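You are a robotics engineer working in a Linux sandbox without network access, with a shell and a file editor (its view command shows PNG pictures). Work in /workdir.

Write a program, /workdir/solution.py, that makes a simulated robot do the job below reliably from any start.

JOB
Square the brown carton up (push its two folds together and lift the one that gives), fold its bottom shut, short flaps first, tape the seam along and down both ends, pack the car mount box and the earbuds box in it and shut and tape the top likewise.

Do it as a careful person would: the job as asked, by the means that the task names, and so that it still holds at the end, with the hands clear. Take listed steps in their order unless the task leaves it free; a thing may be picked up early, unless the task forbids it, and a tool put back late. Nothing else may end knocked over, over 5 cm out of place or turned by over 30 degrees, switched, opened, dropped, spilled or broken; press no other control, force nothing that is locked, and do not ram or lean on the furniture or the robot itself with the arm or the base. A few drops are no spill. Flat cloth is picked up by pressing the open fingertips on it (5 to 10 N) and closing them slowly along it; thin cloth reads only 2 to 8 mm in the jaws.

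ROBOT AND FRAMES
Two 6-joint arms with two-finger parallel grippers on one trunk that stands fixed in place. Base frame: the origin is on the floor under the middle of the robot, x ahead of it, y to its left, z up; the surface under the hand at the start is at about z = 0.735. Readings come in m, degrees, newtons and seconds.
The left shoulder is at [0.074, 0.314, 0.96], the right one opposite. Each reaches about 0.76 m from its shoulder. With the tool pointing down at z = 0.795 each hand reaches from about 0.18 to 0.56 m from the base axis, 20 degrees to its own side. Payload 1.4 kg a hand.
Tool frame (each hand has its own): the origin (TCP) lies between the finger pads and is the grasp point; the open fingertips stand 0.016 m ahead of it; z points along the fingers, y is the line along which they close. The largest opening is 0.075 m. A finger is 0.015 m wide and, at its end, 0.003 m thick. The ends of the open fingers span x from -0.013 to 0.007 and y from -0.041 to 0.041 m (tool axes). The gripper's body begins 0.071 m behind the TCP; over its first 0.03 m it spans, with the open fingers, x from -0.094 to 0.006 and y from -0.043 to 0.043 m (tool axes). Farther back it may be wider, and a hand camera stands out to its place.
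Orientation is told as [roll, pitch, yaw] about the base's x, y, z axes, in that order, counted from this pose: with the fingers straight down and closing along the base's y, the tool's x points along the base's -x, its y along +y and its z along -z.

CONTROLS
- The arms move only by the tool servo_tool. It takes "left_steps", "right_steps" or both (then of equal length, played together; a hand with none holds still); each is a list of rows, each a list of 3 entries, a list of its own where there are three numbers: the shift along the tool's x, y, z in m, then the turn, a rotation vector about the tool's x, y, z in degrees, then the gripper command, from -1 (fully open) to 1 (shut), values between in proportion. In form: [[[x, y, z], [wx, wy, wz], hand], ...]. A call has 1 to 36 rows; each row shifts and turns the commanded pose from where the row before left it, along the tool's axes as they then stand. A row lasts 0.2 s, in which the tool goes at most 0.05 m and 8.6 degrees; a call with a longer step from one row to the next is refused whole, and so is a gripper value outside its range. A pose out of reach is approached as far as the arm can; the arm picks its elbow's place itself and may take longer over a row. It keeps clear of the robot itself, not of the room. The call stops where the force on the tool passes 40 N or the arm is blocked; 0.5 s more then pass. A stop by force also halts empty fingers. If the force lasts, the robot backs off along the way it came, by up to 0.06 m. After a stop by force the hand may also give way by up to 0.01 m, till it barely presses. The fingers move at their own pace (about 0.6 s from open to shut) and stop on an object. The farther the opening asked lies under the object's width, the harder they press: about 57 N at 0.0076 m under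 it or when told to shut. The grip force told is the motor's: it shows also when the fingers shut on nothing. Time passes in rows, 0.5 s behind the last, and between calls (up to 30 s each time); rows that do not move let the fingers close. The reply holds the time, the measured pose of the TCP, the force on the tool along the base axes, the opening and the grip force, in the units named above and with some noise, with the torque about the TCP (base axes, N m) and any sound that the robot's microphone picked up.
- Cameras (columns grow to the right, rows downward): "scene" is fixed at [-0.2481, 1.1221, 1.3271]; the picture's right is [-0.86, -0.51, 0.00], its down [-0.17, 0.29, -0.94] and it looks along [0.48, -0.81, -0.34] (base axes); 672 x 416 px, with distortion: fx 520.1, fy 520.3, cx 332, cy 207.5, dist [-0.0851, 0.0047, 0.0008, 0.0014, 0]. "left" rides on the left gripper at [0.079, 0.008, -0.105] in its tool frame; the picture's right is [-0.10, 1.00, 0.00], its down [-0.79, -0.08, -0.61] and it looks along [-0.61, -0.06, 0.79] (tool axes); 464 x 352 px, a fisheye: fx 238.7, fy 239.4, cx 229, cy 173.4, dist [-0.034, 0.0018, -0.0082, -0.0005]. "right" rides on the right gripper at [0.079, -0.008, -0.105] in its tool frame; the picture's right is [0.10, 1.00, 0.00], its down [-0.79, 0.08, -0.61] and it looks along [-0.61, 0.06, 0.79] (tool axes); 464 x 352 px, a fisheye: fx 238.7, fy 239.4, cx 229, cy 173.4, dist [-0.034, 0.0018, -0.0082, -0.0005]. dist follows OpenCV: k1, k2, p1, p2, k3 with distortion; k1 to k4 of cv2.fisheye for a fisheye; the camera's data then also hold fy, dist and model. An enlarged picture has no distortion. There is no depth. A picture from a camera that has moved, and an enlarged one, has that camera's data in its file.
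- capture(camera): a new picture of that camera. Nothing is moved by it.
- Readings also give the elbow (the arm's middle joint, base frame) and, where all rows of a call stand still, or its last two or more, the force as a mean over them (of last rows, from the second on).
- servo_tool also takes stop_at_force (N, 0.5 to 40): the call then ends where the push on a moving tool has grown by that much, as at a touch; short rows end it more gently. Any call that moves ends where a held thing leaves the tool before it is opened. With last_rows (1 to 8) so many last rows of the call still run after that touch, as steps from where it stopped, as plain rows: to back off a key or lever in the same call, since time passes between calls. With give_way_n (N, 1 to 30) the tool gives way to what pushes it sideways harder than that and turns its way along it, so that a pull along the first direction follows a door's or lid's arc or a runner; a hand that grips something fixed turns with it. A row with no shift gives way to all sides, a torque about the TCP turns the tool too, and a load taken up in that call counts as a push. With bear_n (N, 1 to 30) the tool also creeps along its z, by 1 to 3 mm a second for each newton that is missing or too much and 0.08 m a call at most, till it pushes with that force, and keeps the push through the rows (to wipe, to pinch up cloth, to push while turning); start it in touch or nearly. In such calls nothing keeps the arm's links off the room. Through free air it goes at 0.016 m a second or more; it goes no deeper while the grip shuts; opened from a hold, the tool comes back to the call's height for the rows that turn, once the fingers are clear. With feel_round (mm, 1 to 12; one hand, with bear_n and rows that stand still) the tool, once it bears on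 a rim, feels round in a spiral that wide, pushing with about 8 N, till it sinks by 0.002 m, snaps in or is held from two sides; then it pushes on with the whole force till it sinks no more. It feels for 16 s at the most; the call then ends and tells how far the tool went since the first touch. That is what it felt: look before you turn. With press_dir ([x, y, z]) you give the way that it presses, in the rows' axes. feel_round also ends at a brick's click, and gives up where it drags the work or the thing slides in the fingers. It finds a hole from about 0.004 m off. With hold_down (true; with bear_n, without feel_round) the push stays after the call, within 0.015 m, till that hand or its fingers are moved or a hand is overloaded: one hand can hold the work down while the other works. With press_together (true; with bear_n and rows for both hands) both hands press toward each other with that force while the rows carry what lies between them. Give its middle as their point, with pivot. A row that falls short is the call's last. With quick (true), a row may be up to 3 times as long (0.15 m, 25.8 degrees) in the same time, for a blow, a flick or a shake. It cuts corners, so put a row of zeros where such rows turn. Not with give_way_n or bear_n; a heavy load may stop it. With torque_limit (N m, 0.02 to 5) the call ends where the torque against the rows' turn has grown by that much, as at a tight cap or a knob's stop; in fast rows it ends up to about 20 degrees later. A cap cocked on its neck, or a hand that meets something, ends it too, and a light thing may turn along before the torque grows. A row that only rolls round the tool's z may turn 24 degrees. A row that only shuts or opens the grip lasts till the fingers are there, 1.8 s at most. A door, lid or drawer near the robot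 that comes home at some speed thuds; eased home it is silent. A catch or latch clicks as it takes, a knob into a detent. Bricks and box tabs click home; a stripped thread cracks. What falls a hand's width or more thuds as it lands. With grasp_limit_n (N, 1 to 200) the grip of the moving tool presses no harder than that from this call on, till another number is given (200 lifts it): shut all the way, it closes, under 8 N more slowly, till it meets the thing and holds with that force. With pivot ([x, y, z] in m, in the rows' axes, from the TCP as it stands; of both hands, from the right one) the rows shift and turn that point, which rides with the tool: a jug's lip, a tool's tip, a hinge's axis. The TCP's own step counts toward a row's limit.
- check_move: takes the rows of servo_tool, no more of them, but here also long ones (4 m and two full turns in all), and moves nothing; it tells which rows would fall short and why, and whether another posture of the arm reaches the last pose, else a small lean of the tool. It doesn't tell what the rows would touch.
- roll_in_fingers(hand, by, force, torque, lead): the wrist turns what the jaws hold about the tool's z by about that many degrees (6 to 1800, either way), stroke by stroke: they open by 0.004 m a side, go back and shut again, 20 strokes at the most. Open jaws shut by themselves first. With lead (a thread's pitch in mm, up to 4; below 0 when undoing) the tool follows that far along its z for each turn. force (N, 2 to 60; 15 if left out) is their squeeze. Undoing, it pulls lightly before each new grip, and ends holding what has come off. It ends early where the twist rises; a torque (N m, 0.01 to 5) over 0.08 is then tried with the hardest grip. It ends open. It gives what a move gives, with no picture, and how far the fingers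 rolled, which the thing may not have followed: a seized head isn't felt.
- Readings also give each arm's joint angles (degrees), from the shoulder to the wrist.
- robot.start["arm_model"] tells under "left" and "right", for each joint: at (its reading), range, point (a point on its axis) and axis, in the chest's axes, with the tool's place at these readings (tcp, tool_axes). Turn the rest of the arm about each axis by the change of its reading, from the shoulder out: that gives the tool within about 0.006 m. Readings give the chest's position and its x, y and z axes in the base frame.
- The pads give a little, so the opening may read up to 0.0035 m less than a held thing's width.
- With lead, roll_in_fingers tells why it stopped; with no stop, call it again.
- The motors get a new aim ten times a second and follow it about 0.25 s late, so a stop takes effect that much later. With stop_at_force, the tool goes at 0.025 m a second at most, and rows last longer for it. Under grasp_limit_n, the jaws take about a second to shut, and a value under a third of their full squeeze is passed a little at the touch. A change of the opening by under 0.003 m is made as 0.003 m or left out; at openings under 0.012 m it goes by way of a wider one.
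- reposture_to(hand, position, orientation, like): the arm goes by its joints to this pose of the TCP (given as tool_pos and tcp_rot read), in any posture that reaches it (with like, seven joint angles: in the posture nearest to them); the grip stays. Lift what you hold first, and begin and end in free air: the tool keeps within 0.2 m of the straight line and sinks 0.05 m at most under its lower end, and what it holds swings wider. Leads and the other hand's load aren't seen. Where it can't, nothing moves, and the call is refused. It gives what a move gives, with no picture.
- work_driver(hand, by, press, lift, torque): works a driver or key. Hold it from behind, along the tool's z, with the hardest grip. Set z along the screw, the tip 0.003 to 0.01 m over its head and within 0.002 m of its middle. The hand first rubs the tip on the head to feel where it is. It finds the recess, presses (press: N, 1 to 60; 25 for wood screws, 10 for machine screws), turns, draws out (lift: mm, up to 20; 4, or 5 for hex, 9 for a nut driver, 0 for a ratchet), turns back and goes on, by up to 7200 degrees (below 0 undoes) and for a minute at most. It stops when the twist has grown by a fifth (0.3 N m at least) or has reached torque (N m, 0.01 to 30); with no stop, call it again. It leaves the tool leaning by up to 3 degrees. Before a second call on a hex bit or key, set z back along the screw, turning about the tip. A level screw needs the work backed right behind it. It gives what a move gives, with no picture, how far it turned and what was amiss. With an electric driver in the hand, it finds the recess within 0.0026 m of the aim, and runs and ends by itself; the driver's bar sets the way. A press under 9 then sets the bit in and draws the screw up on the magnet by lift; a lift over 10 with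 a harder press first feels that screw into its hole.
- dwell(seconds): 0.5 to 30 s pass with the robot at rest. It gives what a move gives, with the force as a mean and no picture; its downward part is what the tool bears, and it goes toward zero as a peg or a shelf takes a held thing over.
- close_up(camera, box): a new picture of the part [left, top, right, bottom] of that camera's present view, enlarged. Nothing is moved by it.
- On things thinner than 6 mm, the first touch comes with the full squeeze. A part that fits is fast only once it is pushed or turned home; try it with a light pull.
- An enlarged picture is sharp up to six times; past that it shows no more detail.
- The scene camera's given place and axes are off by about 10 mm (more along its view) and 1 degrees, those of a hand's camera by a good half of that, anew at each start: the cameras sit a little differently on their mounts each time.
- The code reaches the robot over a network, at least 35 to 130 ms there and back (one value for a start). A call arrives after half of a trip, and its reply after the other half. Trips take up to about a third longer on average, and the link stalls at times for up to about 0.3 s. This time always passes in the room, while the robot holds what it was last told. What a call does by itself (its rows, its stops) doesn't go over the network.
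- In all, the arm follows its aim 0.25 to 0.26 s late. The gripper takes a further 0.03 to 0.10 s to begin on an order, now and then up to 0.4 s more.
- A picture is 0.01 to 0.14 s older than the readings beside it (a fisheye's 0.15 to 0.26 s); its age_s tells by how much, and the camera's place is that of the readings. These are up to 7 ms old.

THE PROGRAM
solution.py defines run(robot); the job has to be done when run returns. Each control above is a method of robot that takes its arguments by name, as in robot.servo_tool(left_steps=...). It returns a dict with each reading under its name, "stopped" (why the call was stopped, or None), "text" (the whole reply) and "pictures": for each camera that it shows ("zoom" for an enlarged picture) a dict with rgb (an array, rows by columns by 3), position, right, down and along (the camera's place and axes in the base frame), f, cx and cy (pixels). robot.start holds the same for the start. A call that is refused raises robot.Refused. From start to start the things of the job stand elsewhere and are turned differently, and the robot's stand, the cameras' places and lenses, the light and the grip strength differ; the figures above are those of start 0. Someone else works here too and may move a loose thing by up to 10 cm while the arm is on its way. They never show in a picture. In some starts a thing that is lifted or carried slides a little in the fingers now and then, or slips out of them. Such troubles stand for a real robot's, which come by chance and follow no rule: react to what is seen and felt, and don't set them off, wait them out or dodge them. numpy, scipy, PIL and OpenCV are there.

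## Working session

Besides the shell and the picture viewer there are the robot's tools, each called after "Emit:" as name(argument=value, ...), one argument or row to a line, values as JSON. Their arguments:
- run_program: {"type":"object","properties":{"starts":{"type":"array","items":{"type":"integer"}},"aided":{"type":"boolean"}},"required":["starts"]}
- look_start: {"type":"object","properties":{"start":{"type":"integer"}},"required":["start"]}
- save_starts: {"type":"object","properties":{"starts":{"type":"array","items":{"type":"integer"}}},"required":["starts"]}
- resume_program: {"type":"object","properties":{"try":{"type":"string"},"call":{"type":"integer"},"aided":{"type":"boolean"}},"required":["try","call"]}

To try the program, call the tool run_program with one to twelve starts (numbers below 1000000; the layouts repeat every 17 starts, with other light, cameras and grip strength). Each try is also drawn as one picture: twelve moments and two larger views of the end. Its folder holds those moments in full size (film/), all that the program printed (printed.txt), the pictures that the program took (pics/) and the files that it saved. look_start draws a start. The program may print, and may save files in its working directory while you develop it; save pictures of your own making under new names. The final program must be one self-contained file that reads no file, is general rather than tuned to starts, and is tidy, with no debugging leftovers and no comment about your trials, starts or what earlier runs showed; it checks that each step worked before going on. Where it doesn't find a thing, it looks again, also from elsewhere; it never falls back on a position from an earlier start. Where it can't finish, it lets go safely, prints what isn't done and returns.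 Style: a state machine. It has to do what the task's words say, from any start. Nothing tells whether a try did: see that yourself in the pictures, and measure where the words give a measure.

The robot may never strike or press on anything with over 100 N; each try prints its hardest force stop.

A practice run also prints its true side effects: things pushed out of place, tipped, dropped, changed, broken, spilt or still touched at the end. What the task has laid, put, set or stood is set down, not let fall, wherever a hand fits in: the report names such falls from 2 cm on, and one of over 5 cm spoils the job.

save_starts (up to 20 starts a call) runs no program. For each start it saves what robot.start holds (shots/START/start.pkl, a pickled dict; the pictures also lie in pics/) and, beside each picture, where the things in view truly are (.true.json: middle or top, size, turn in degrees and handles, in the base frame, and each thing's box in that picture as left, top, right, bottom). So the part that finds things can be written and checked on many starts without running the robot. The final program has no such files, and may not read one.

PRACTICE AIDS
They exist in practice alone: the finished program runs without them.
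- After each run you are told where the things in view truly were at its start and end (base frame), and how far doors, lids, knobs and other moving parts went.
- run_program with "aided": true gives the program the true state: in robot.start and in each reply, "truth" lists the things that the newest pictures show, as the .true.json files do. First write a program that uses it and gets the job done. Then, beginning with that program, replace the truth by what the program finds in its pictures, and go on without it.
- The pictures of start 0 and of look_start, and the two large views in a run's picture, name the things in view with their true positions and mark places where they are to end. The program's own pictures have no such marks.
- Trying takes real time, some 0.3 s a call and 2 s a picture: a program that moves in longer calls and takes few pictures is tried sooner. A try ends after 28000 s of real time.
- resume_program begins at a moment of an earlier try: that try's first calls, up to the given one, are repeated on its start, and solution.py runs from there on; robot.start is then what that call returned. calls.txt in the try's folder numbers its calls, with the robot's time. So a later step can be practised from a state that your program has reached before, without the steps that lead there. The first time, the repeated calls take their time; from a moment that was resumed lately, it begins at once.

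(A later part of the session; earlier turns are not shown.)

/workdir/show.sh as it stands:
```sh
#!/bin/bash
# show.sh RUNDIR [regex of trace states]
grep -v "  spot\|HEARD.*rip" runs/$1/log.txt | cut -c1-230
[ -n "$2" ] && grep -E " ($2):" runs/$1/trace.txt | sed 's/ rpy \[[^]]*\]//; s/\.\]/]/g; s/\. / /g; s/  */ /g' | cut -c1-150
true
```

Emit:
resume_program(
  try="066_start3",
  call=203,
  aided=true,
)

```text
start 3: the program ran to its end; ended at 365 s after 2 calls; force stops 1, the hardest at 40 N; side effects: none; picture: runs/077_start3/film.png
truly, at the start (base frame, m): brown carton middle [0.328, -0.148, 0.743], turned -90.0 degrees; car mount box middle [0.257, 0.044, 0.765], turned -131.0 degrees; brown carton inside top [0.284, -0.148, 0.819], turned -90.0 degrees; earbuds box middle [0.46, 0.151, 0.757], turned 121.0 degrees; brown carton back wall middle [0.329, -0.298, 0.752], turned to 178.0 degrees (shut 90.0, open 0.0); packing board middle [0.378, -0.223, 0.738], turned -90.0 degrees; brown carton back bottom flap middle [0.24, -0.298, 0.752], turned to 0.0 degrees (shut 90.0, open 0.0); brown carton back top flap middle [0.417, -0.297, 0.752], turned to 0.0 degrees (shut 90.0, open 0.0); brown carton left wall middle [0.328, -0.113, 0.749], turned to 2.0 degrees (shut 90.0, open 0.0); brown carton front bottom flap middle [0.24, -0.148, 0.743], turned to 0.0 degrees (shut 90.0, open 0.0); brown carton front top flap middle [0.417, -0.148, 0.743], turned to 0.0 degrees (shut 90.0, open 0.0); brown carton left bottom flap middle [0.243, -0.113, 0.749], turned to 0.0 degrees (shut 90.0, open 0.0); brown carton left top flap middle [0.413, -0.112, 0.749], turned to 0.0 degrees (shut 90.0, open 0.0); short pink lead middle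 [0.419, 0.588, 0.737]; narrow pink plug middle [0.502, 0.569, 0.739], turned -90.0 degrees; short blue lead middle [0.419, 0.673, 0.737]
truly, at the end (base frame, m): brown carton middle [0.362, -0.078, 0.867], turned -91.0 degrees; car mount box middle [0.243, 0.14, 0.765], turned -30.0 degrees; brown carton inside top [0.438, -0.079, 0.912], turned -91.0 degrees; earbuds box middle [0.462, 0.219, 0.757], turned 86.0 degrees; brown carton left wall middle [0.44, 0.03, 0.867], turned to 87.6 degrees (shut 90.0, open 0.0); brown carton front bottom flap middle [0.4, -0.078, 0.918], turned to 90.3 degrees (shut 90.0, open 0.0); brown carton left top flap middle [0.44, 0.03, 0.783], turned to -0.0 degrees (shut 90.0, open 0.0); brown carton right bottom flap middle [0.439, -0.156, 0.913], turned to 91.1 degrees (shut 90.0, open 0.0); brown carton left bottom flap middle [0.438, -0.008, 0.913], turned to 91.1 degrees (shut 90.0, open 0.0); brown carton right wall middle [0.437, -0.194, 0.867], turned to 87.6 degrees (shut 90.0, open 0.0); brown carton back wall middle [0.515, -0.086, 0.867], turned to 92.4 degrees (shut 90.0, open 0.0); brown carton front top flap middle [0.363, -0.078, 0.779], turned to 2.1 degrees (shut 90.0, open 0.0); brown carton back bottom flap middle [0.477, -0.085, 0.918], turned to 90.2 degrees (shut 90.0, open 0.0); brown carton right top flap middle [0.437, -0.194, 0.783], turned to 0.0 degrees (shut 90.0, open 0.0); packing board middle [0.379, -0.223, 0.738], turned -90.0 degrees; red tape gun middle [0.425, -0.36, 0.77], turned 55.0 degrees
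truly, parts that move: brown carton back wall turns from 90 (shut) to 0 (open) degrees: 178 at the start, 92.4 to 178 on the way, 92.4 at the end; brown carton back bottom flap turns from 90 (shut) to 0 (open) degrees: 0 at the start, 0 to 90.3 on the way, 90.2 at the end; brown carton back top flap turns from 90 (shut) to 0 (open) degrees: 0 at the start, 0 to 0 on the way, 0 at the end; brown carton left wall turns from 90 (shut) to 0 (open) degrees: 2 at the start, 2 to 87.6 on the way, 87.6 at the end; brown carton front bottom flap turns from 90 (shut) to 0 (open) degrees: 0 at the start, 0 to 90.3 on the way, 90.3 at the end; brown carton front top flap turns from 90 (shut) to 0 (open) degrees: 0 at the start, 0 to 2.1 on the way, 2.1 at the end; brown carton left bottom flap turns from 90 (shut) to 0 (open) degrees: 0 at the start, 0 to 91.1 on the way, 91.1 at the end; brown carton left top flap turns from 90 (shut) to 0 (open) degrees: 0 at the start, 0 to 0 on the way, -0 at the end
```

Emit:
resume_program(
  try="074_start3",
  call=459,
  aided=true,
)

```text
start 3: the program ran to its end; ended at 789 s after 32 calls; force stops 0; side effects: none; picture: runs/078_start3/film.png
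truly, at the start (base frame, m): brown carton middle [0.328, -0.148, 0.743], turned -90.0 degrees; car mount box middle [0.257, 0.044, 0.765], turned -131.0 degrees; brown carton inside top [0.284, -0.148, 0.819], turned -90.0 degrees; earbuds box middle [0.46, 0.151, 0.757], turned 121.0 degrees; brown carton back wall middle [0.329, -0.298, 0.752], turned to 178.0 degrees (shut 90.0, open 0.0); packing board middle [0.378, -0.223, 0.738], turned -90.0 degrees; brown carton back bottom flap middle [0.24, -0.298, 0.752], turned to 0.0 degrees (shut 90.0, open 0.0); brown carton back top flap middle [0.417, -0.297, 0.752], turned to 0.0 degrees (shut 90.0, open 0.0); brown carton left wall middle [0.328, -0.113, 0.749], turned to 2.0 degrees (shut 90.0, open 0.0); brown carton front bottom flap middle [0.24, -0.148, 0.743], turned to 0.0 degrees (shut 90.0, open 0.0); brown carton front top flap middle [0.417, -0.148, 0.743], turned to 0.0 degrees (shut 90.0, open 0.0); brown carton left bottom flap middle [0.243, -0.113, 0.749], turned to 0.0 degrees (shut 90.0, open 0.0); brown carton left top flap middle [0.413, -0.112, 0.749], turned to 0.0 degrees (shut 90.0, open 0.0); short pink lead middle [0.419, 0.588, 0.737]; narrow pink plug middle [0.502, 0.569, 0.739], turned -90.0 degrees; short blue lead middle [0.419, 0.673, 0.737]
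truly, at the end (base frame, m): brown carton middle [0.488, -0.003, 0.793], turned -96.0 degrees; brown carton right top flap middle [0.402, -0.072, 0.833], turned to 100.2 degrees (shut 90.0, open 0.0); brown carton left top flap middle [0.42, 0.075, 0.833], turned to 100.7 degrees (shut 90.0, open 0.0); brown carton back top flap middle [0.373, 0.003, 0.844], turned to 90.3 degrees (shut 90.0, open 0.0); brown carton right wall middle [0.4, -0.11, 0.793], turned to 87.6 degrees (shut 90.0, open 0.0); brown carton front top flap middle [0.45, 0.001, 0.844], turned to 90.5 degrees (shut 90.0, open 0.0); brown carton left wall middle [0.423, 0.113, 0.793], turned to 87.6 degrees (shut 90.0, open 0.0); brown carton back wall middle [0.335, 0.007, 0.794], turned to 92.4 degrees (shut 90.0, open 0.0); packing board middle [0.379, -0.223, 0.738], turned -90.0 degrees; red tape gun middle [0.425, -0.358, 0.77], turned 55.0 degrees
truly, parts that move: brown carton back wall turns from 90 (shut) to 0 (open) degrees: 178 at the start, 92.4 to 178 on the way, 92.4 at the end; brown carton back bottom flap turns from 90 (shut) to 0 (open) degrees: 0 at the start, 0 to 0 on the way, 0 at the end; brown carton back top flap turns from 90 (shut) to 0 (open) degrees: 0 at the start, 0 to 90.5 on the way, 90.3 at the end; brown carton left wall turns from 90 (shut) to 0 (open) degrees: 2 at the start, 2 to 87.6 on the way, 87.6 at the end; brown carton front bottom flap turns from 90 (shut) to 0 (open) degrees: 0 at the start, 0 to 0 on the way, 0 at the end; brown carton front top flap turns from 90 (shut) to 0 (open) degrees: 0 at the start, 0 to 90.6 on the way, 90.5 at the end; brown carton left bottom flap turns from 90 (shut) to 0 (open) degrees: 0 at the start, 0 to 0 on the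 way, 0 at the end; brown carton left top flap turns from 90 (shut) to 0 (open) degrees: 0 at the start, 0 to 101.2 on the way, 100.7 at the end
```

```bash
cd /workdir && ./show.sh 077_start3 "spin" | sed "s/{'k.*}//"| head -30; ./show.sh 078_start3 spin | sed "s/{'k.*}//" | head -30
```

```text
== spin t=362 call 203
!! reach left [0.553 0.022 0.963] [ -0. -22. -31.] [30. 62. 14. 82. 90. -1.] -40.9
!! reach left [0.525 0.038 0.946] [  0. -22. -31.] [30. 62. 14. 82. 90. -1.] -12.0
!! reach left [0.532 0.034 0.933] [  0. -22. -31.] [30. 64. 14. 80. 90. -1.] -12.8
!! reach left [0.546 0.026 0.906] [ -0. -22. -31.] [30. 67. 14. 77. 90. -1.] -15.6
!! reach left [0.553 0.022 0.893] [ -0. -22. -31.] [30. 69. 14. 75. 90. -1.] -17.5
STOPPED 365.1 stopped in row 3 (left hand): the force on the tool passed its limit at 40 N (the readings are from after the stop); the commanded pose is now the measured one
TROUBLE t=365 call 205 stopped in row 3 (left hand): the force on the tool passed its limit at 40 N (the readings are from after the stop); the commanded pose is now the measured one
#204 t=364 spin:1420 l n=6 p [0.499 0.051 0.919] err [-26 13 -27] rot [ 4 7 -2] F [-9 5 -3] o 0.000 L5/1
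#204 t=364 spin:1420 r n=6 p [ 0.324 -0.152 0.961] err [-0 -4 -2] rot [-0 -0 -0] F [4 2 2] o 0.000 L3/0
#205 t=365 spin:1421 l n=3 p [0.529 0.05 0.838] err [-18 25 -52] rot [6 7 1] F [-3 2 -1] o 0.000 L0/0
#205 t=365 spin:1421 r n=3 p [ 0.323 -0.152 0.892] err [-0 -3 -1] rot [ 0 -0 -0] F [ 0 -1 0] o 0.000 L0/0
== spin t=738 call 459
  see #467 q=0.81 (0.461 0.000 yaw -6 sh 88 UP (90, 97, 90, 97)) 0.5s TRUE [ 0.466 -0.002  0.793] yaw 174 top [-0.  0.  1.] wall 88 
  see #475 q=0.79 (0.351 0.011 yaw 44 sh 90 UP (90, 97, 90, 97)) 0.5s TRUE [0.354 0.011 0.793] yaw -138 top [-0.  0.  1.] wall 88 
  see #483 q=0.84 (0.409 0.008 yaw 64 sh 87 UP (90, 97, 90, 97)) 0.5s TRUE [0.411 0.007 0.793] yaw -116 top [0. 0. 1.] wall 88 
  see #491 q=0.70 (0.409 0.001 yaw 84 sh 84 UP (90, 97, 90, 97)) 0.5s TRUE [0.411 0.002 0.793] yaw -96 top [ 0. -0.  1.] wall 88 
== tape t=788 call 491
#460 t=740 spin:1420 l n=7 p [0.537 0.018 0.895] err [-1 -1 5] rot [ 0 -0 0] F [-4 2 -1] o 0.000 L8/1
#460 t=740 spin:1420 r n=7 p [ 0.289 -0.114 0.894] err [ 3 -1 3] rot [-0 0 0] F [ 2 -0 -0] o 0.000 L5/1
#461 t=742 spin:1421 l n=3 p [0.533 0.02 0.82 ] err [-5 1 -1] rot [0 0 0] F [ 2 -1 -1] o 0.000 L10/1
#461 t=742 spin:1421 r n=3 p [ 0.288 -0.111 0.822] err [2 1 2] rot [-0 0 0] F [ 1 -1 2] o 0.000 L7/0
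#462 t=742 spin:1422 l n=1 p [0.539 0.017 0.828] err [ 1 -2 7] rot [-0 -1 0] F [-7 4 -1] o 0.000 L6/0
#462 t=742 spin:1422 r n=1 p [ 0.286 -0.112 0.82 ] err [ 1 1 -0] rot [-0 0 0] F [1 0 1] o 0.000 L6/0
#463 t=748 spin:1423 l n=26 p [0.38 0.089 0.833] err [14 -1 12] rot [-0 -3 1] F [4 1 1] o 0.000 L9/2
#463 t=748 spin:1423 r n=26 p [ 0.528 -0.096 0.82 ] err [-1 -1 -0] rot [0 0 0] F [-5 -4 1] o 0.000 L9/0
#464 t=750 spin:1424 l n=4 p [0.369 0.107 0.898] err [ 4 -2 8] rot [-0 -1 -0] F [-2 2 -2] o 0.000 L8/0
#464 t=750 spin:1424 r n=4 p [ 0.534 -0.111 0.894] err [4 3 4] rot [ 0 -0 1] F [2 2 0] o 0.000 L12/1
#468 t=754 spin:1420 l n=8 p [0.629 0.032 0.894] err [-1 3 3] rot [-0 -0 -0] F [-5 2 0] o 0.000 L6/1
#468 t=754 spin:1420 r n=8 p [ 0.308 -0.03 0.895] err [ 1 -1 4] rot [ 0 0 -0] F [-0 -1 2] o 0.000 L8/0
#469 t=756 spin:1421 l n=3 p [0.632 0.032 0.826] err [2 3 6] rot [-0 -0 -0] F [-1 1 2] o 0.000 L12/1
#469 t=756 spin:1421 r n=3 p [ 0.306 -0.031 0.82 ] err [-1 -2 -0] rot [ 0 0 -0] F [0 1 2] o 0.000 L6/0
#470 t=757 spin:1422 l n=1 p [0.631 0.031 0.82 ] err [ 1 2 -1] rot [ 0 0 -0] F [0 1 1] o 0.000 L9/1
#470 t=757 spin:1422 r n=1 p [ 0.305 -0.031 0.818] err [-2 -2 -3] rot [-0 0 -0] F [ 0 -1 2] o 0.000 L3/0
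#471 t=762 spin:1423 l n=26 p [0.407 0.125 0.828] err [15 -2 8] rot [ 0 -2 0] F [ 4 -1 -0] o 0.000 L10/1
#471 t=762 spin:1423 r n=26 p [ 0.495 -0.122 0.822] err [2 2 1] rot [ 0 -0 1] F [-5 -2 0] o 0.000 L6/0
#472 t=764 spin:1424 l n=4 p [0.393 0.145 0.894] err [ 1 -2 4] rot [ 0 -1 -0] F [-1 -1 -2] o 0.000 L10/0
#472 t=764 spin:1424 r n=4 p [ 0.494 -0.141 0.895] err [1 3 5] rot [ 0 -0 1] F [-1 -0 -2] o 0.000 L8/1
#476 t=768 spin:1420 l n=5 p [0.431 0.147 0.891] err [ 1 -2 0] rot [-0 -0 -0] F [-4 0 2] o 0.000 L4/1
#476 t=768 spin:1420 r n=5 p [ 0.273 -0.123 0.893] err [1 2 2] rot [-0 -0 0] F [2 0 1] o 0.000 L3/0
#477 t=770 spin:1421 l n=3 p [0.43 0.147 0.823] err [ 0 -2 2] rot [-0 -0 0] F [ 0 -0 2] o 0.000 L6/0
#477 t=770 spin:1421 r n=3 p [ 0.273 -0.124 0.824] err [1 1 3] rot [-0 -0 -0] F [-0 -0 2] o 0.000 L7/0
```

```bash
cd /workdir && ls && wc -l p/*.py && cat mk.sh && cat show.sh
```

```text
__pycache__
mk.sh
mock
mont.py
p
pics
runs
shots
show.sh
solution.py
split.sh
src
start0
v
   77 p/00_base.py
  271 p/10_arm.py
  282 p/20_see.py
  166 p/30_eyes.py
   49 p/35_carton.py
  663 p/40_job.py
   90 p/dev.py
 1598 total
#!/bin/bash
# [HALT=0] [X=src/eN.py] mk.sh STOP [run prefix:call ...]   (STOP: state name, "name,2" or none)
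cd /workdir; cat p/[0-9]*.py p/dev.py > solution.py
python3 - "$@" >> solution.py <<'P'
import sys,glob,pickle,base64,os,zlib
st=sys.argv[1]; print('STOP =',repr((st.split(',')[0],int(st.split(',')[1])) if ',' in st else st)); print('HALT =',os.environ.get('HALT','1'))
L=[]
for a in sys.argv[2:]:
    r,c=a.split(':'); S=[s for f in glob.glob(f'/workdir/runs/{r}*/states.pkl') for s in pickle.load(open(f,'rb')) if s['call']==int(c)]
    assert S,a; L+=S[-1:]; print(a,S[-1]['state'],S[-1]['time'],file=sys.stderr)
print('import zlib; STATES = pickle.loads(zlib.decompress(base64.b64decode(%r)))'%base64.b64encode(zlib.compress(pickle.dumps(L))))
P
cat $X src/r.py >> solution.py; python3 -m py_compile solution.py
#!/bin/bash
# show.sh RUNDIR [regex of trace states]
grep -v "  spot\|HEARD.*rip" runs/$1/log.txt | cut -c1-230
[ -n "$2" ] && grep -E " ($2):" runs/$1/trace.txt | sed 's/ rpy \[[^]]*\]//; s/\.\]/]/g; s/\. / /g; s/  */ /g' | cut -c1-150
true
```

```bash
cd /workdir && cat p/00_base.py p/10_arm.py
```

```text
"""Squares a flat carton up, tapes its bottom, packs two boxes in it and tapes its top."""
import itertools
from collections import namedtuple

import cv2
import numpy as np
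from scipy import ndimage, optimize
from scipy.spatial.transform import Rotation


# ---------------------------------------------------------------- geometry (m, degrees)

def vec(*values):
    return np.array(values, float)


X, Y, UP, ZERO = vec(1, 0, 0), vec(0, 1, 0), vec(0, 0, 1), vec(0, 0, 0)
TOOL_DOWN = np.diag([-1.0, 1.0, -1.0])


def sin(angle):
    return np.sin(np.radians(angle))


def cos(angle):
    return np.cos(np.radians(angle))


def atan2(y, x):
    return np.degrees(np.arctan2(y, x))


def wrap(angle, period=360):
    return (angle + period / 2) % period - period / 2


def norm(v):
    return float(np.linalg.norm(v))


def unit(v):
    return np.asarray(v, float) / norm(v)


def cross(a, b):
    return vec(a[1] * b[2] - a[2] * b[1], a[2] * b[0] - a[0] * b[2], a[0] * b[1] - a[1] * b[0])


def level(v):
    return v * vec(1, 1, 0)


def heading(angle):
    return vec(cos(angle), sin(angle), 0)


def turn(rotvec):
    return cv2.Rodrigues(np.radians(np.asarray(rotvec, float)))[0]


def rotvec(R):
    return np.degrees(Rotation.from_matrix(R).as_rotvec())


def rpy(roll, pitch, yaw):
    return turn(UP * yaw) @ turn(Y * pitch) @ turn(X * roll) @ TOOL_DOWN


def angles(R):
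    return Rotation.from_matrix(R @ TOOL_DOWN).as_euler('xyz', degrees=True)


def frame(z, x=None, y=None):
    """Axes with the given z, and x or y as near as can be to the one given."""
    z = unit(z)
    x = unit(x - z * (x @ z)) if y is None else unit(cross(y, z))
    return np.stack([x, cross(z, x), z], 1)


# ---------------------------------------------------------------- the arms

JOINT_LOW, JOINT_HIGH = vec(-148, -88, 24, -88, 2, -118), vec(173, 118, 175, 88, 178, 118)
STIFFNESS = vec(80, 80, 80, 10, 10, 10)          # N m / rad
DEAD_BAND = vec(.25, .55, .6, .55, .53, .4)     # degrees of command that friction swallows
LOAD_FRICTION = 0.05                             # and this share of the load's deflection
DROOP = vec(0, .28, .05, -.1, 0, 0)
TIP, WRIST = vec(0, 0, .016), vec(-.044, 0, -.1663)
OPEN, SHUT = -1.0, 1.0
HAND = vec((-.094, -.068, -.06), (-.094, .068, -.06), (.006, -.043, -.07), (.006, .043, -.07),
           (.103, -.022, -.1), (.103, .022, -.1), (.103, 0, -.132), (-.075, 0, -.2), (-.013, 0, -.2))
# The corners of the shut fingers at their tip and at their root, counted from the tip.
SHUT_FINGERS = (vec((.006, -.003, 0), (.006, .003, 0), (-.011, -.003, -.002), (-.011, .003, -.002)),
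                vec((.006, -.031, -.074), (.006, .031, -.074), (-.088, -.029, -.073), (-.088, .029, -.073)))

# A place for the point `at` of the tool, which pushes on the world with `push` when it is there.
Goal = namedtuple('Goal', 'p R grip push at', defaults=(None, ZERO, TIP))


def raised(goal, height):
    return goal._replace(p=goal.p + UP * height, push=ZERO)


def backed(goal, distance):
    """The goal drawn back along the fingers."""
    return goal._replace(p=goal.p - goal.R[:, 2] * distance, push=ZERO)


def in_turn(*stages):
    """Each arm's route through stages that hold a goal for each arm."""
    return {arm: [stage[arm] for stage in stages] for arm in stages[0]}


class Trouble(Exception):
    """A step did not come out as it should."""


def gap(width):
    """The gripper command for an opening."""
    return float(np.clip(1 - 2 * width / .075, OPEN, SHUT))


class Arm:
    """One soft arm. It plans in true joint angles and adds what load, push and friction take."""

    def __init__(self, name, reply):
        self.name = name
        self.side = 1.0 if name == 'left' else -1.0
        self.shoulder = vec(.06, .3 * self.side, .96)
        self.offset = np.zeros(6)       # true joint angles less those read
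        self.shift = ZERO               # the shoulder's true place less the one told
        self.wall = -np.inf             # its y
        self.trim = np.zeros(6)
        self.lag = np.zeros(6)
        self.weight, self.weight_at = 0.0, ZERO
        self.grip = OPEN
        self.read(reply)
        self.resync()

    def chain(self, q):
        """The TCP's pose, and a point on each joint's axis and that axis."""
        links = ((-self.side * UP, 0, vec(.02, 0, 0)), (Y, 0, vec(0, 0, .264)),
                 (Y, -90, vec(.245, 0, .06)), (Y, -90, vec(0, 0, -.074)),
                 (self.side * X, -90, ZERO), (self.side * UP, 0, WRIST))
        p, R, points, axes = self.shoulder + self.shift, np.eye(3), [], []
        for angle, (axis, zero, link) in zip(q, links):
            points.append(p)
            axes.append(R @ axis)
            R = R @ turn(axis * (angle + zero))
            p = p + R @ link
        return p, R @ TOOL_DOWN, np.array(points), np.array(axes)

    def fk(self, q):
        return self.chain(q)[:2]

    def ik(self, p, R):
        """Joint angles for a pose of the TCP, and the degrees left to the nearest limit."""
        wrist = p + R @ WRIST - self.shoulder - self.shift
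        azimuth = atan2(wrist[1], wrist[0])
        local = turn(-UP * azimuth) @ R
        pitch = atan2(-local[0, 2], -local[2, 2])
        roll = np.degrees(np.arcsin(np.clip(local[1, 2], -1, 1)))
        rest = (turn(Y * pitch) @ turn(X * roll)).T @ local @ TOOL_DOWN
        out, up = np.hypot(*wrist[:2]) - .02 + .074 * sin(pitch), wrist[2] + .074 * cos(pitch)
        upper, fore = .264, np.hypot(.245, .06)
        stretch = (out ** 2 + up ** 2 - upper ** 2 - fore ** 2) / (2 * upper * fore)
        bend = np.degrees(np.arccos(np.clip(stretch, -1, 1)))
        q2 = atan2(out, up) - atan2(fore * sin(bend), upper + fore * cos(bend))
        q3 = bend + atan2(.06, .245)
        q = vec(-self.side * azimuth, q2, q3, wrap(pitch + 180 - q2 - q3), 90 + self.side * roll,
                self.side * atan2(rest[1, 0], rest[0, 0]))
        elbow = bend - 12 if stretch < 1 else -12 - 100 * (stretch - 1)
        return q, min((q - JOINT_LOW).min(), (JOINT_HIGH - q).min(), elbow)

    def joints(self, goal):
        return self.ik(goal.p - goal.R @ goal.at, goal.R)[0]

    def ease(self, *goals):
        """Degrees left to the joints' limits at the worst of the goals; less near the robot's stand
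        and near the wall on its right."""
        margins = []
        for goal in goals:
            p = goal.p - goal.R @ goal.at
            x, _, z = np.maximum(p + HAND @ goal.R.T - (.15, 0, .87), 0).T
            to_wall = (p + goal.R @ WRIST)[1] - .09 - self.wall
            margins += [self.ik(p, goal.R)[1], np.hypot(x, z).min() * 600 - 10, to_wall * 600]
        return min(margins)

    def posture(self, q, grip=None):
        return Goal(*self.fk(np.array(q, float)), grip, at=ZERO)

    def pointing(self, p, grip=SHUT, push=ZERO, at=TIP):
        """A goal for a fingertip, with the hand leaning as it comes naturally so far from the shoulder."""
        x, y, _ = p - self.shoulder
        return Goal(p, rpy(0, -np.clip((np.hypot(x, y) - .26) * 135, 10, 43 + 100 * np.clip(p[2] - .75, 0, .07)), atan2(y, x)), grip, push, at)

    def against(self, rim, out, depth=.025):
        """A goal for the shut fingers to touch a wall from outside, `depth` below this point of its rim."""
        x, y, _ = rim - self.shoulder
        R = rpy(0, -max(22, (np.hypot(x, y) - .5) * 380), atan2(y, x))
        outline = np.linspace(*SHUT_FINGERS, 40).reshape(-1, 3) @ R.T
        return Goal(rim - out * (outline[outline[:, 2] < depth] @ out).min() - UP * depth, R, SHUT)

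    def deflection(self, q, force, at):
        """Degrees by which each joint's command must lead for the point `at` to exert a force."""
        p, R, points, axes = self.chain(q)
        return np.degrees(np.cross(axes, p + R @ at - points) @ force / STIFFNESS)

    def told_joints(self, p, R):
        """The joint readings that go with a pose as the robot tells it."""
        return self.ik(p + self.shift, R)[0]

    def calibrate(self, offset, shift):
        self.q = self.q + offset - self.offset
        self.offset, self.shift = offset, shift

    def read(self, reply):
        self.read_pose = np.array(reply[self.name + '_tool_pos']), rpy(*reply[self.name + '_tcp_rot'])
        self.read_joints = self.told_joints(*self.read_pose)
        self.opening = reply[self.name + '_opening']
        self.force = np.array(reply[self.name + '_wrist_force'])

    def pose(self, at=TIP):
        """Where the point `at` of the tool has got to, and the tool's axes."""
        p, R = self.fk(self.read_joints + self.offset)
        return p + R @ at, R

    def resync(self):
        """After a stop the robot's commanded pose is the measured one."""
        self.command = self.read_pose
        self.q = self.read_joints + self.offset
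        self.lead = np.zeros(6)

    def row(self, q, lead, grip):
        """The servo row to the joint angles q, with `lead` more for a push."""
        self.lag = np.clip(self.lag + (q + lead - self.q - self.lead) / .4, -1, 1)
        self.q, self.lead, self.grip = q, lead, grip
        bent = lead + self.deflection(q, UP * self.weight, self.weight_at)
        aim = q - self.offset - DROOP + self.trim + bent
        band = DEAD_BAND + LOAD_FRICTION * abs(bent)
        band[1] += .9 * max(0, sin(q[1]))
        aim += self.lag * band
        p, R = self.fk(np.clip(aim, JOINT_LOW + 1.5, JOINT_HIGH - 1.5))
        p0, R0 = self.command
        shift, spin = R0.T @ (p - self.shift - p0), rotvec(R0.T @ R)
        share = 1 / max(1, norm(shift) / .049, norm(spin) / 8.4)
        self.command = p0 + R0 @ shift * share, R0 @ turn(spin * share)
        return [(shift * share).tolist(), (spin * share).tolist(), float(grip)]

    def leg(self, q0, goal, shares, by_joints):
        """Joint angles along a straight line to the goal, in space or in the joints."""
        if by_joints:
            q1 = self.joints(goal)
            return [q0 + (q1 - q0) * s for s in shares]
        p, R = self.fk(q0)
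        p, spin = p + R @ goal.at, rotvec(R.T @ goal.R)
        return [self.joints(goal._replace(p=p + (goal.p - p) * s, R=R @ turn(spin * s)))
                for s in shares]

    def duration(self, q0, lead0, goal, by_joints, speed):
        """Rows that a leg takes at a speed in m/s."""
        poses = [self.fk(q) for q in self.leg(q0, goal, np.linspace(0, 1, 5), by_joints)]
        far = sum(norm(b[0] + b[1] @ goal.at - a[0] - a[1] @ goal.at) for a, b in zip(poses, poses[1:]))
        tcp = sum(norm(b[0] - a[0]) for a, b in zip(poses, poses[1:]))
        spin = sum(norm(rotvec(a[1].T @ b[1])) for a, b in zip(poses, poses[1:]))
        lead = self.deflection(self.joints(goal), goal.push, goal.at)
        return int(np.ceil(max(1, far / speed / .2, tcp / .04, spin / min(7.5, 3 + speed * 40),
                               abs(lead - lead0).max() / 3.5)))


class Body:
    """Both arms, moved together through lists of goals."""

    def __init__(self, robot):
        self.robot = robot
        self.left, self.right = self.arms = Arm('left', robot.start), Arm('right', robot.start)
        self.time, self.sounds = 0.0, ''

    def note(self, reply):
        self.time = reply.get('time_s', self.time)
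        self.sounds += str(reply.get('heard', ''))
        for arm in self.arms:
            if arm.name + '_tool_pos' in reply:
                arm.read(reply)
        return reply

    def play(self, plans, **options):
        """Runs each arm's list of (joints, lead, grip) points."""
        for first in range(0, len(next(iter(plans.values()))), 36):
            rows = {arm.name + '_steps': [arm.row(*point) for point in plan[first:first + 36]]
                    for arm, plan in plans.items()}
            reply = self.note(self.robot.servo_tool(**rows, **options))
            short = [arm for arm in plans if reply['stopped'] or f'\n{arm.name} hand' in '\n' + reply['text']]
            for arm in short:
                arm.resync()
            if short:
                raise Trouble(reply['stopped'] or 'a pose was out of reach')

    def anchor(self, arm):
        """In free air: makes the robot's commanded pose the one that is on record here."""
        p, R = arm.command
        q = arm.told_joints(p, R)
        self.note(self.robot.reposture_to(hand=arm.name, position=p.tolist(), orientation=angles(R).tolist(),
                                          like=np.insert(q, 2, 0).tolist()))

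    def move(self, routes, speed=.15, by_joints=False, **options):
        """routes: for each arm a goal or a list of them; the arms pass their goals in step."""
        routes = {arm: [route] if isinstance(route, Goal) else route for arm, route in routes.items()}
        plans = {arm: [(arm.q, arm.lead, arm.grip)] for arm in routes}
        for k in range(max(map(len, routes.values()))):
            goals = {arm: route[min(k, len(route) - 1)] for arm, route in routes.items()}
            count = max(arm.duration(*plans[arm][-1][:2], goal, by_joints, speed)
                        for arm, goal in goals.items())
            shares = np.arange(1, count + 1) / count
            for arm, goal in goals.items():
                q0, lead0, grip = plans[arm][-1]
                path = arm.leg(q0, goal, shares, by_joints)
                lead = arm.deflection(path[-1], goal.push, goal.at)
                grip = grip if goal.grip is None else goal.grip
                plans[arm] += [(q, lead0 + (lead - lead0) * s, grip) for q, s in zip(path, shares)]
        self.play({arm: plan[1:] for arm, plan in plans.items()}, **options)

    def fly(self, routes):
        self.move(routes, .25, by_joints=True)

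    def insist(self, stages, speed, most=.035):
        """Goes through stages of goals, and at each pushes on, level, by what the hands fall short."""
        extra = {arm: ZERO for arm in stages[0]}
        for goals in stages:
            for _ in range(3):
                self.move({arm: goal._replace(p=goal.p + extra[arm]) for arm, goal in goals.items()}, speed)
                misses = {arm: level(goal.p - arm.pose(goal.at)[0]) for arm, goal in goals.items()}
                misses = {arm: miss * (miss @ goals[arm].push >= 0) for arm, miss in misses.items()}
                extra = {arm: np.clip(extra[arm] + .8 * miss, -most, most) for arm, miss in misses.items()}
                if max(map(norm, misses.values())) < .006:
                    break

    def settle(self, *arms):
        """In free air: takes out what is left between the planned and the reached angles."""
        for arm in arms:
            error = arm.q - arm.read_joints - arm.offset
            arm.trim = np.clip(arm.trim + .7 * error, -4, 4)
        self.play({arm: [(arm.q, arm.lead, arm.grip)] for arm in arms})

    def grip(self, arm, grip, rows=4, **options):
        self.play({arm: [(arm.q, arm.lead, grip)] * rows}, **options)

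    def wait(self, seconds):
        self.note(self.robot.dwell(seconds=seconds))
```

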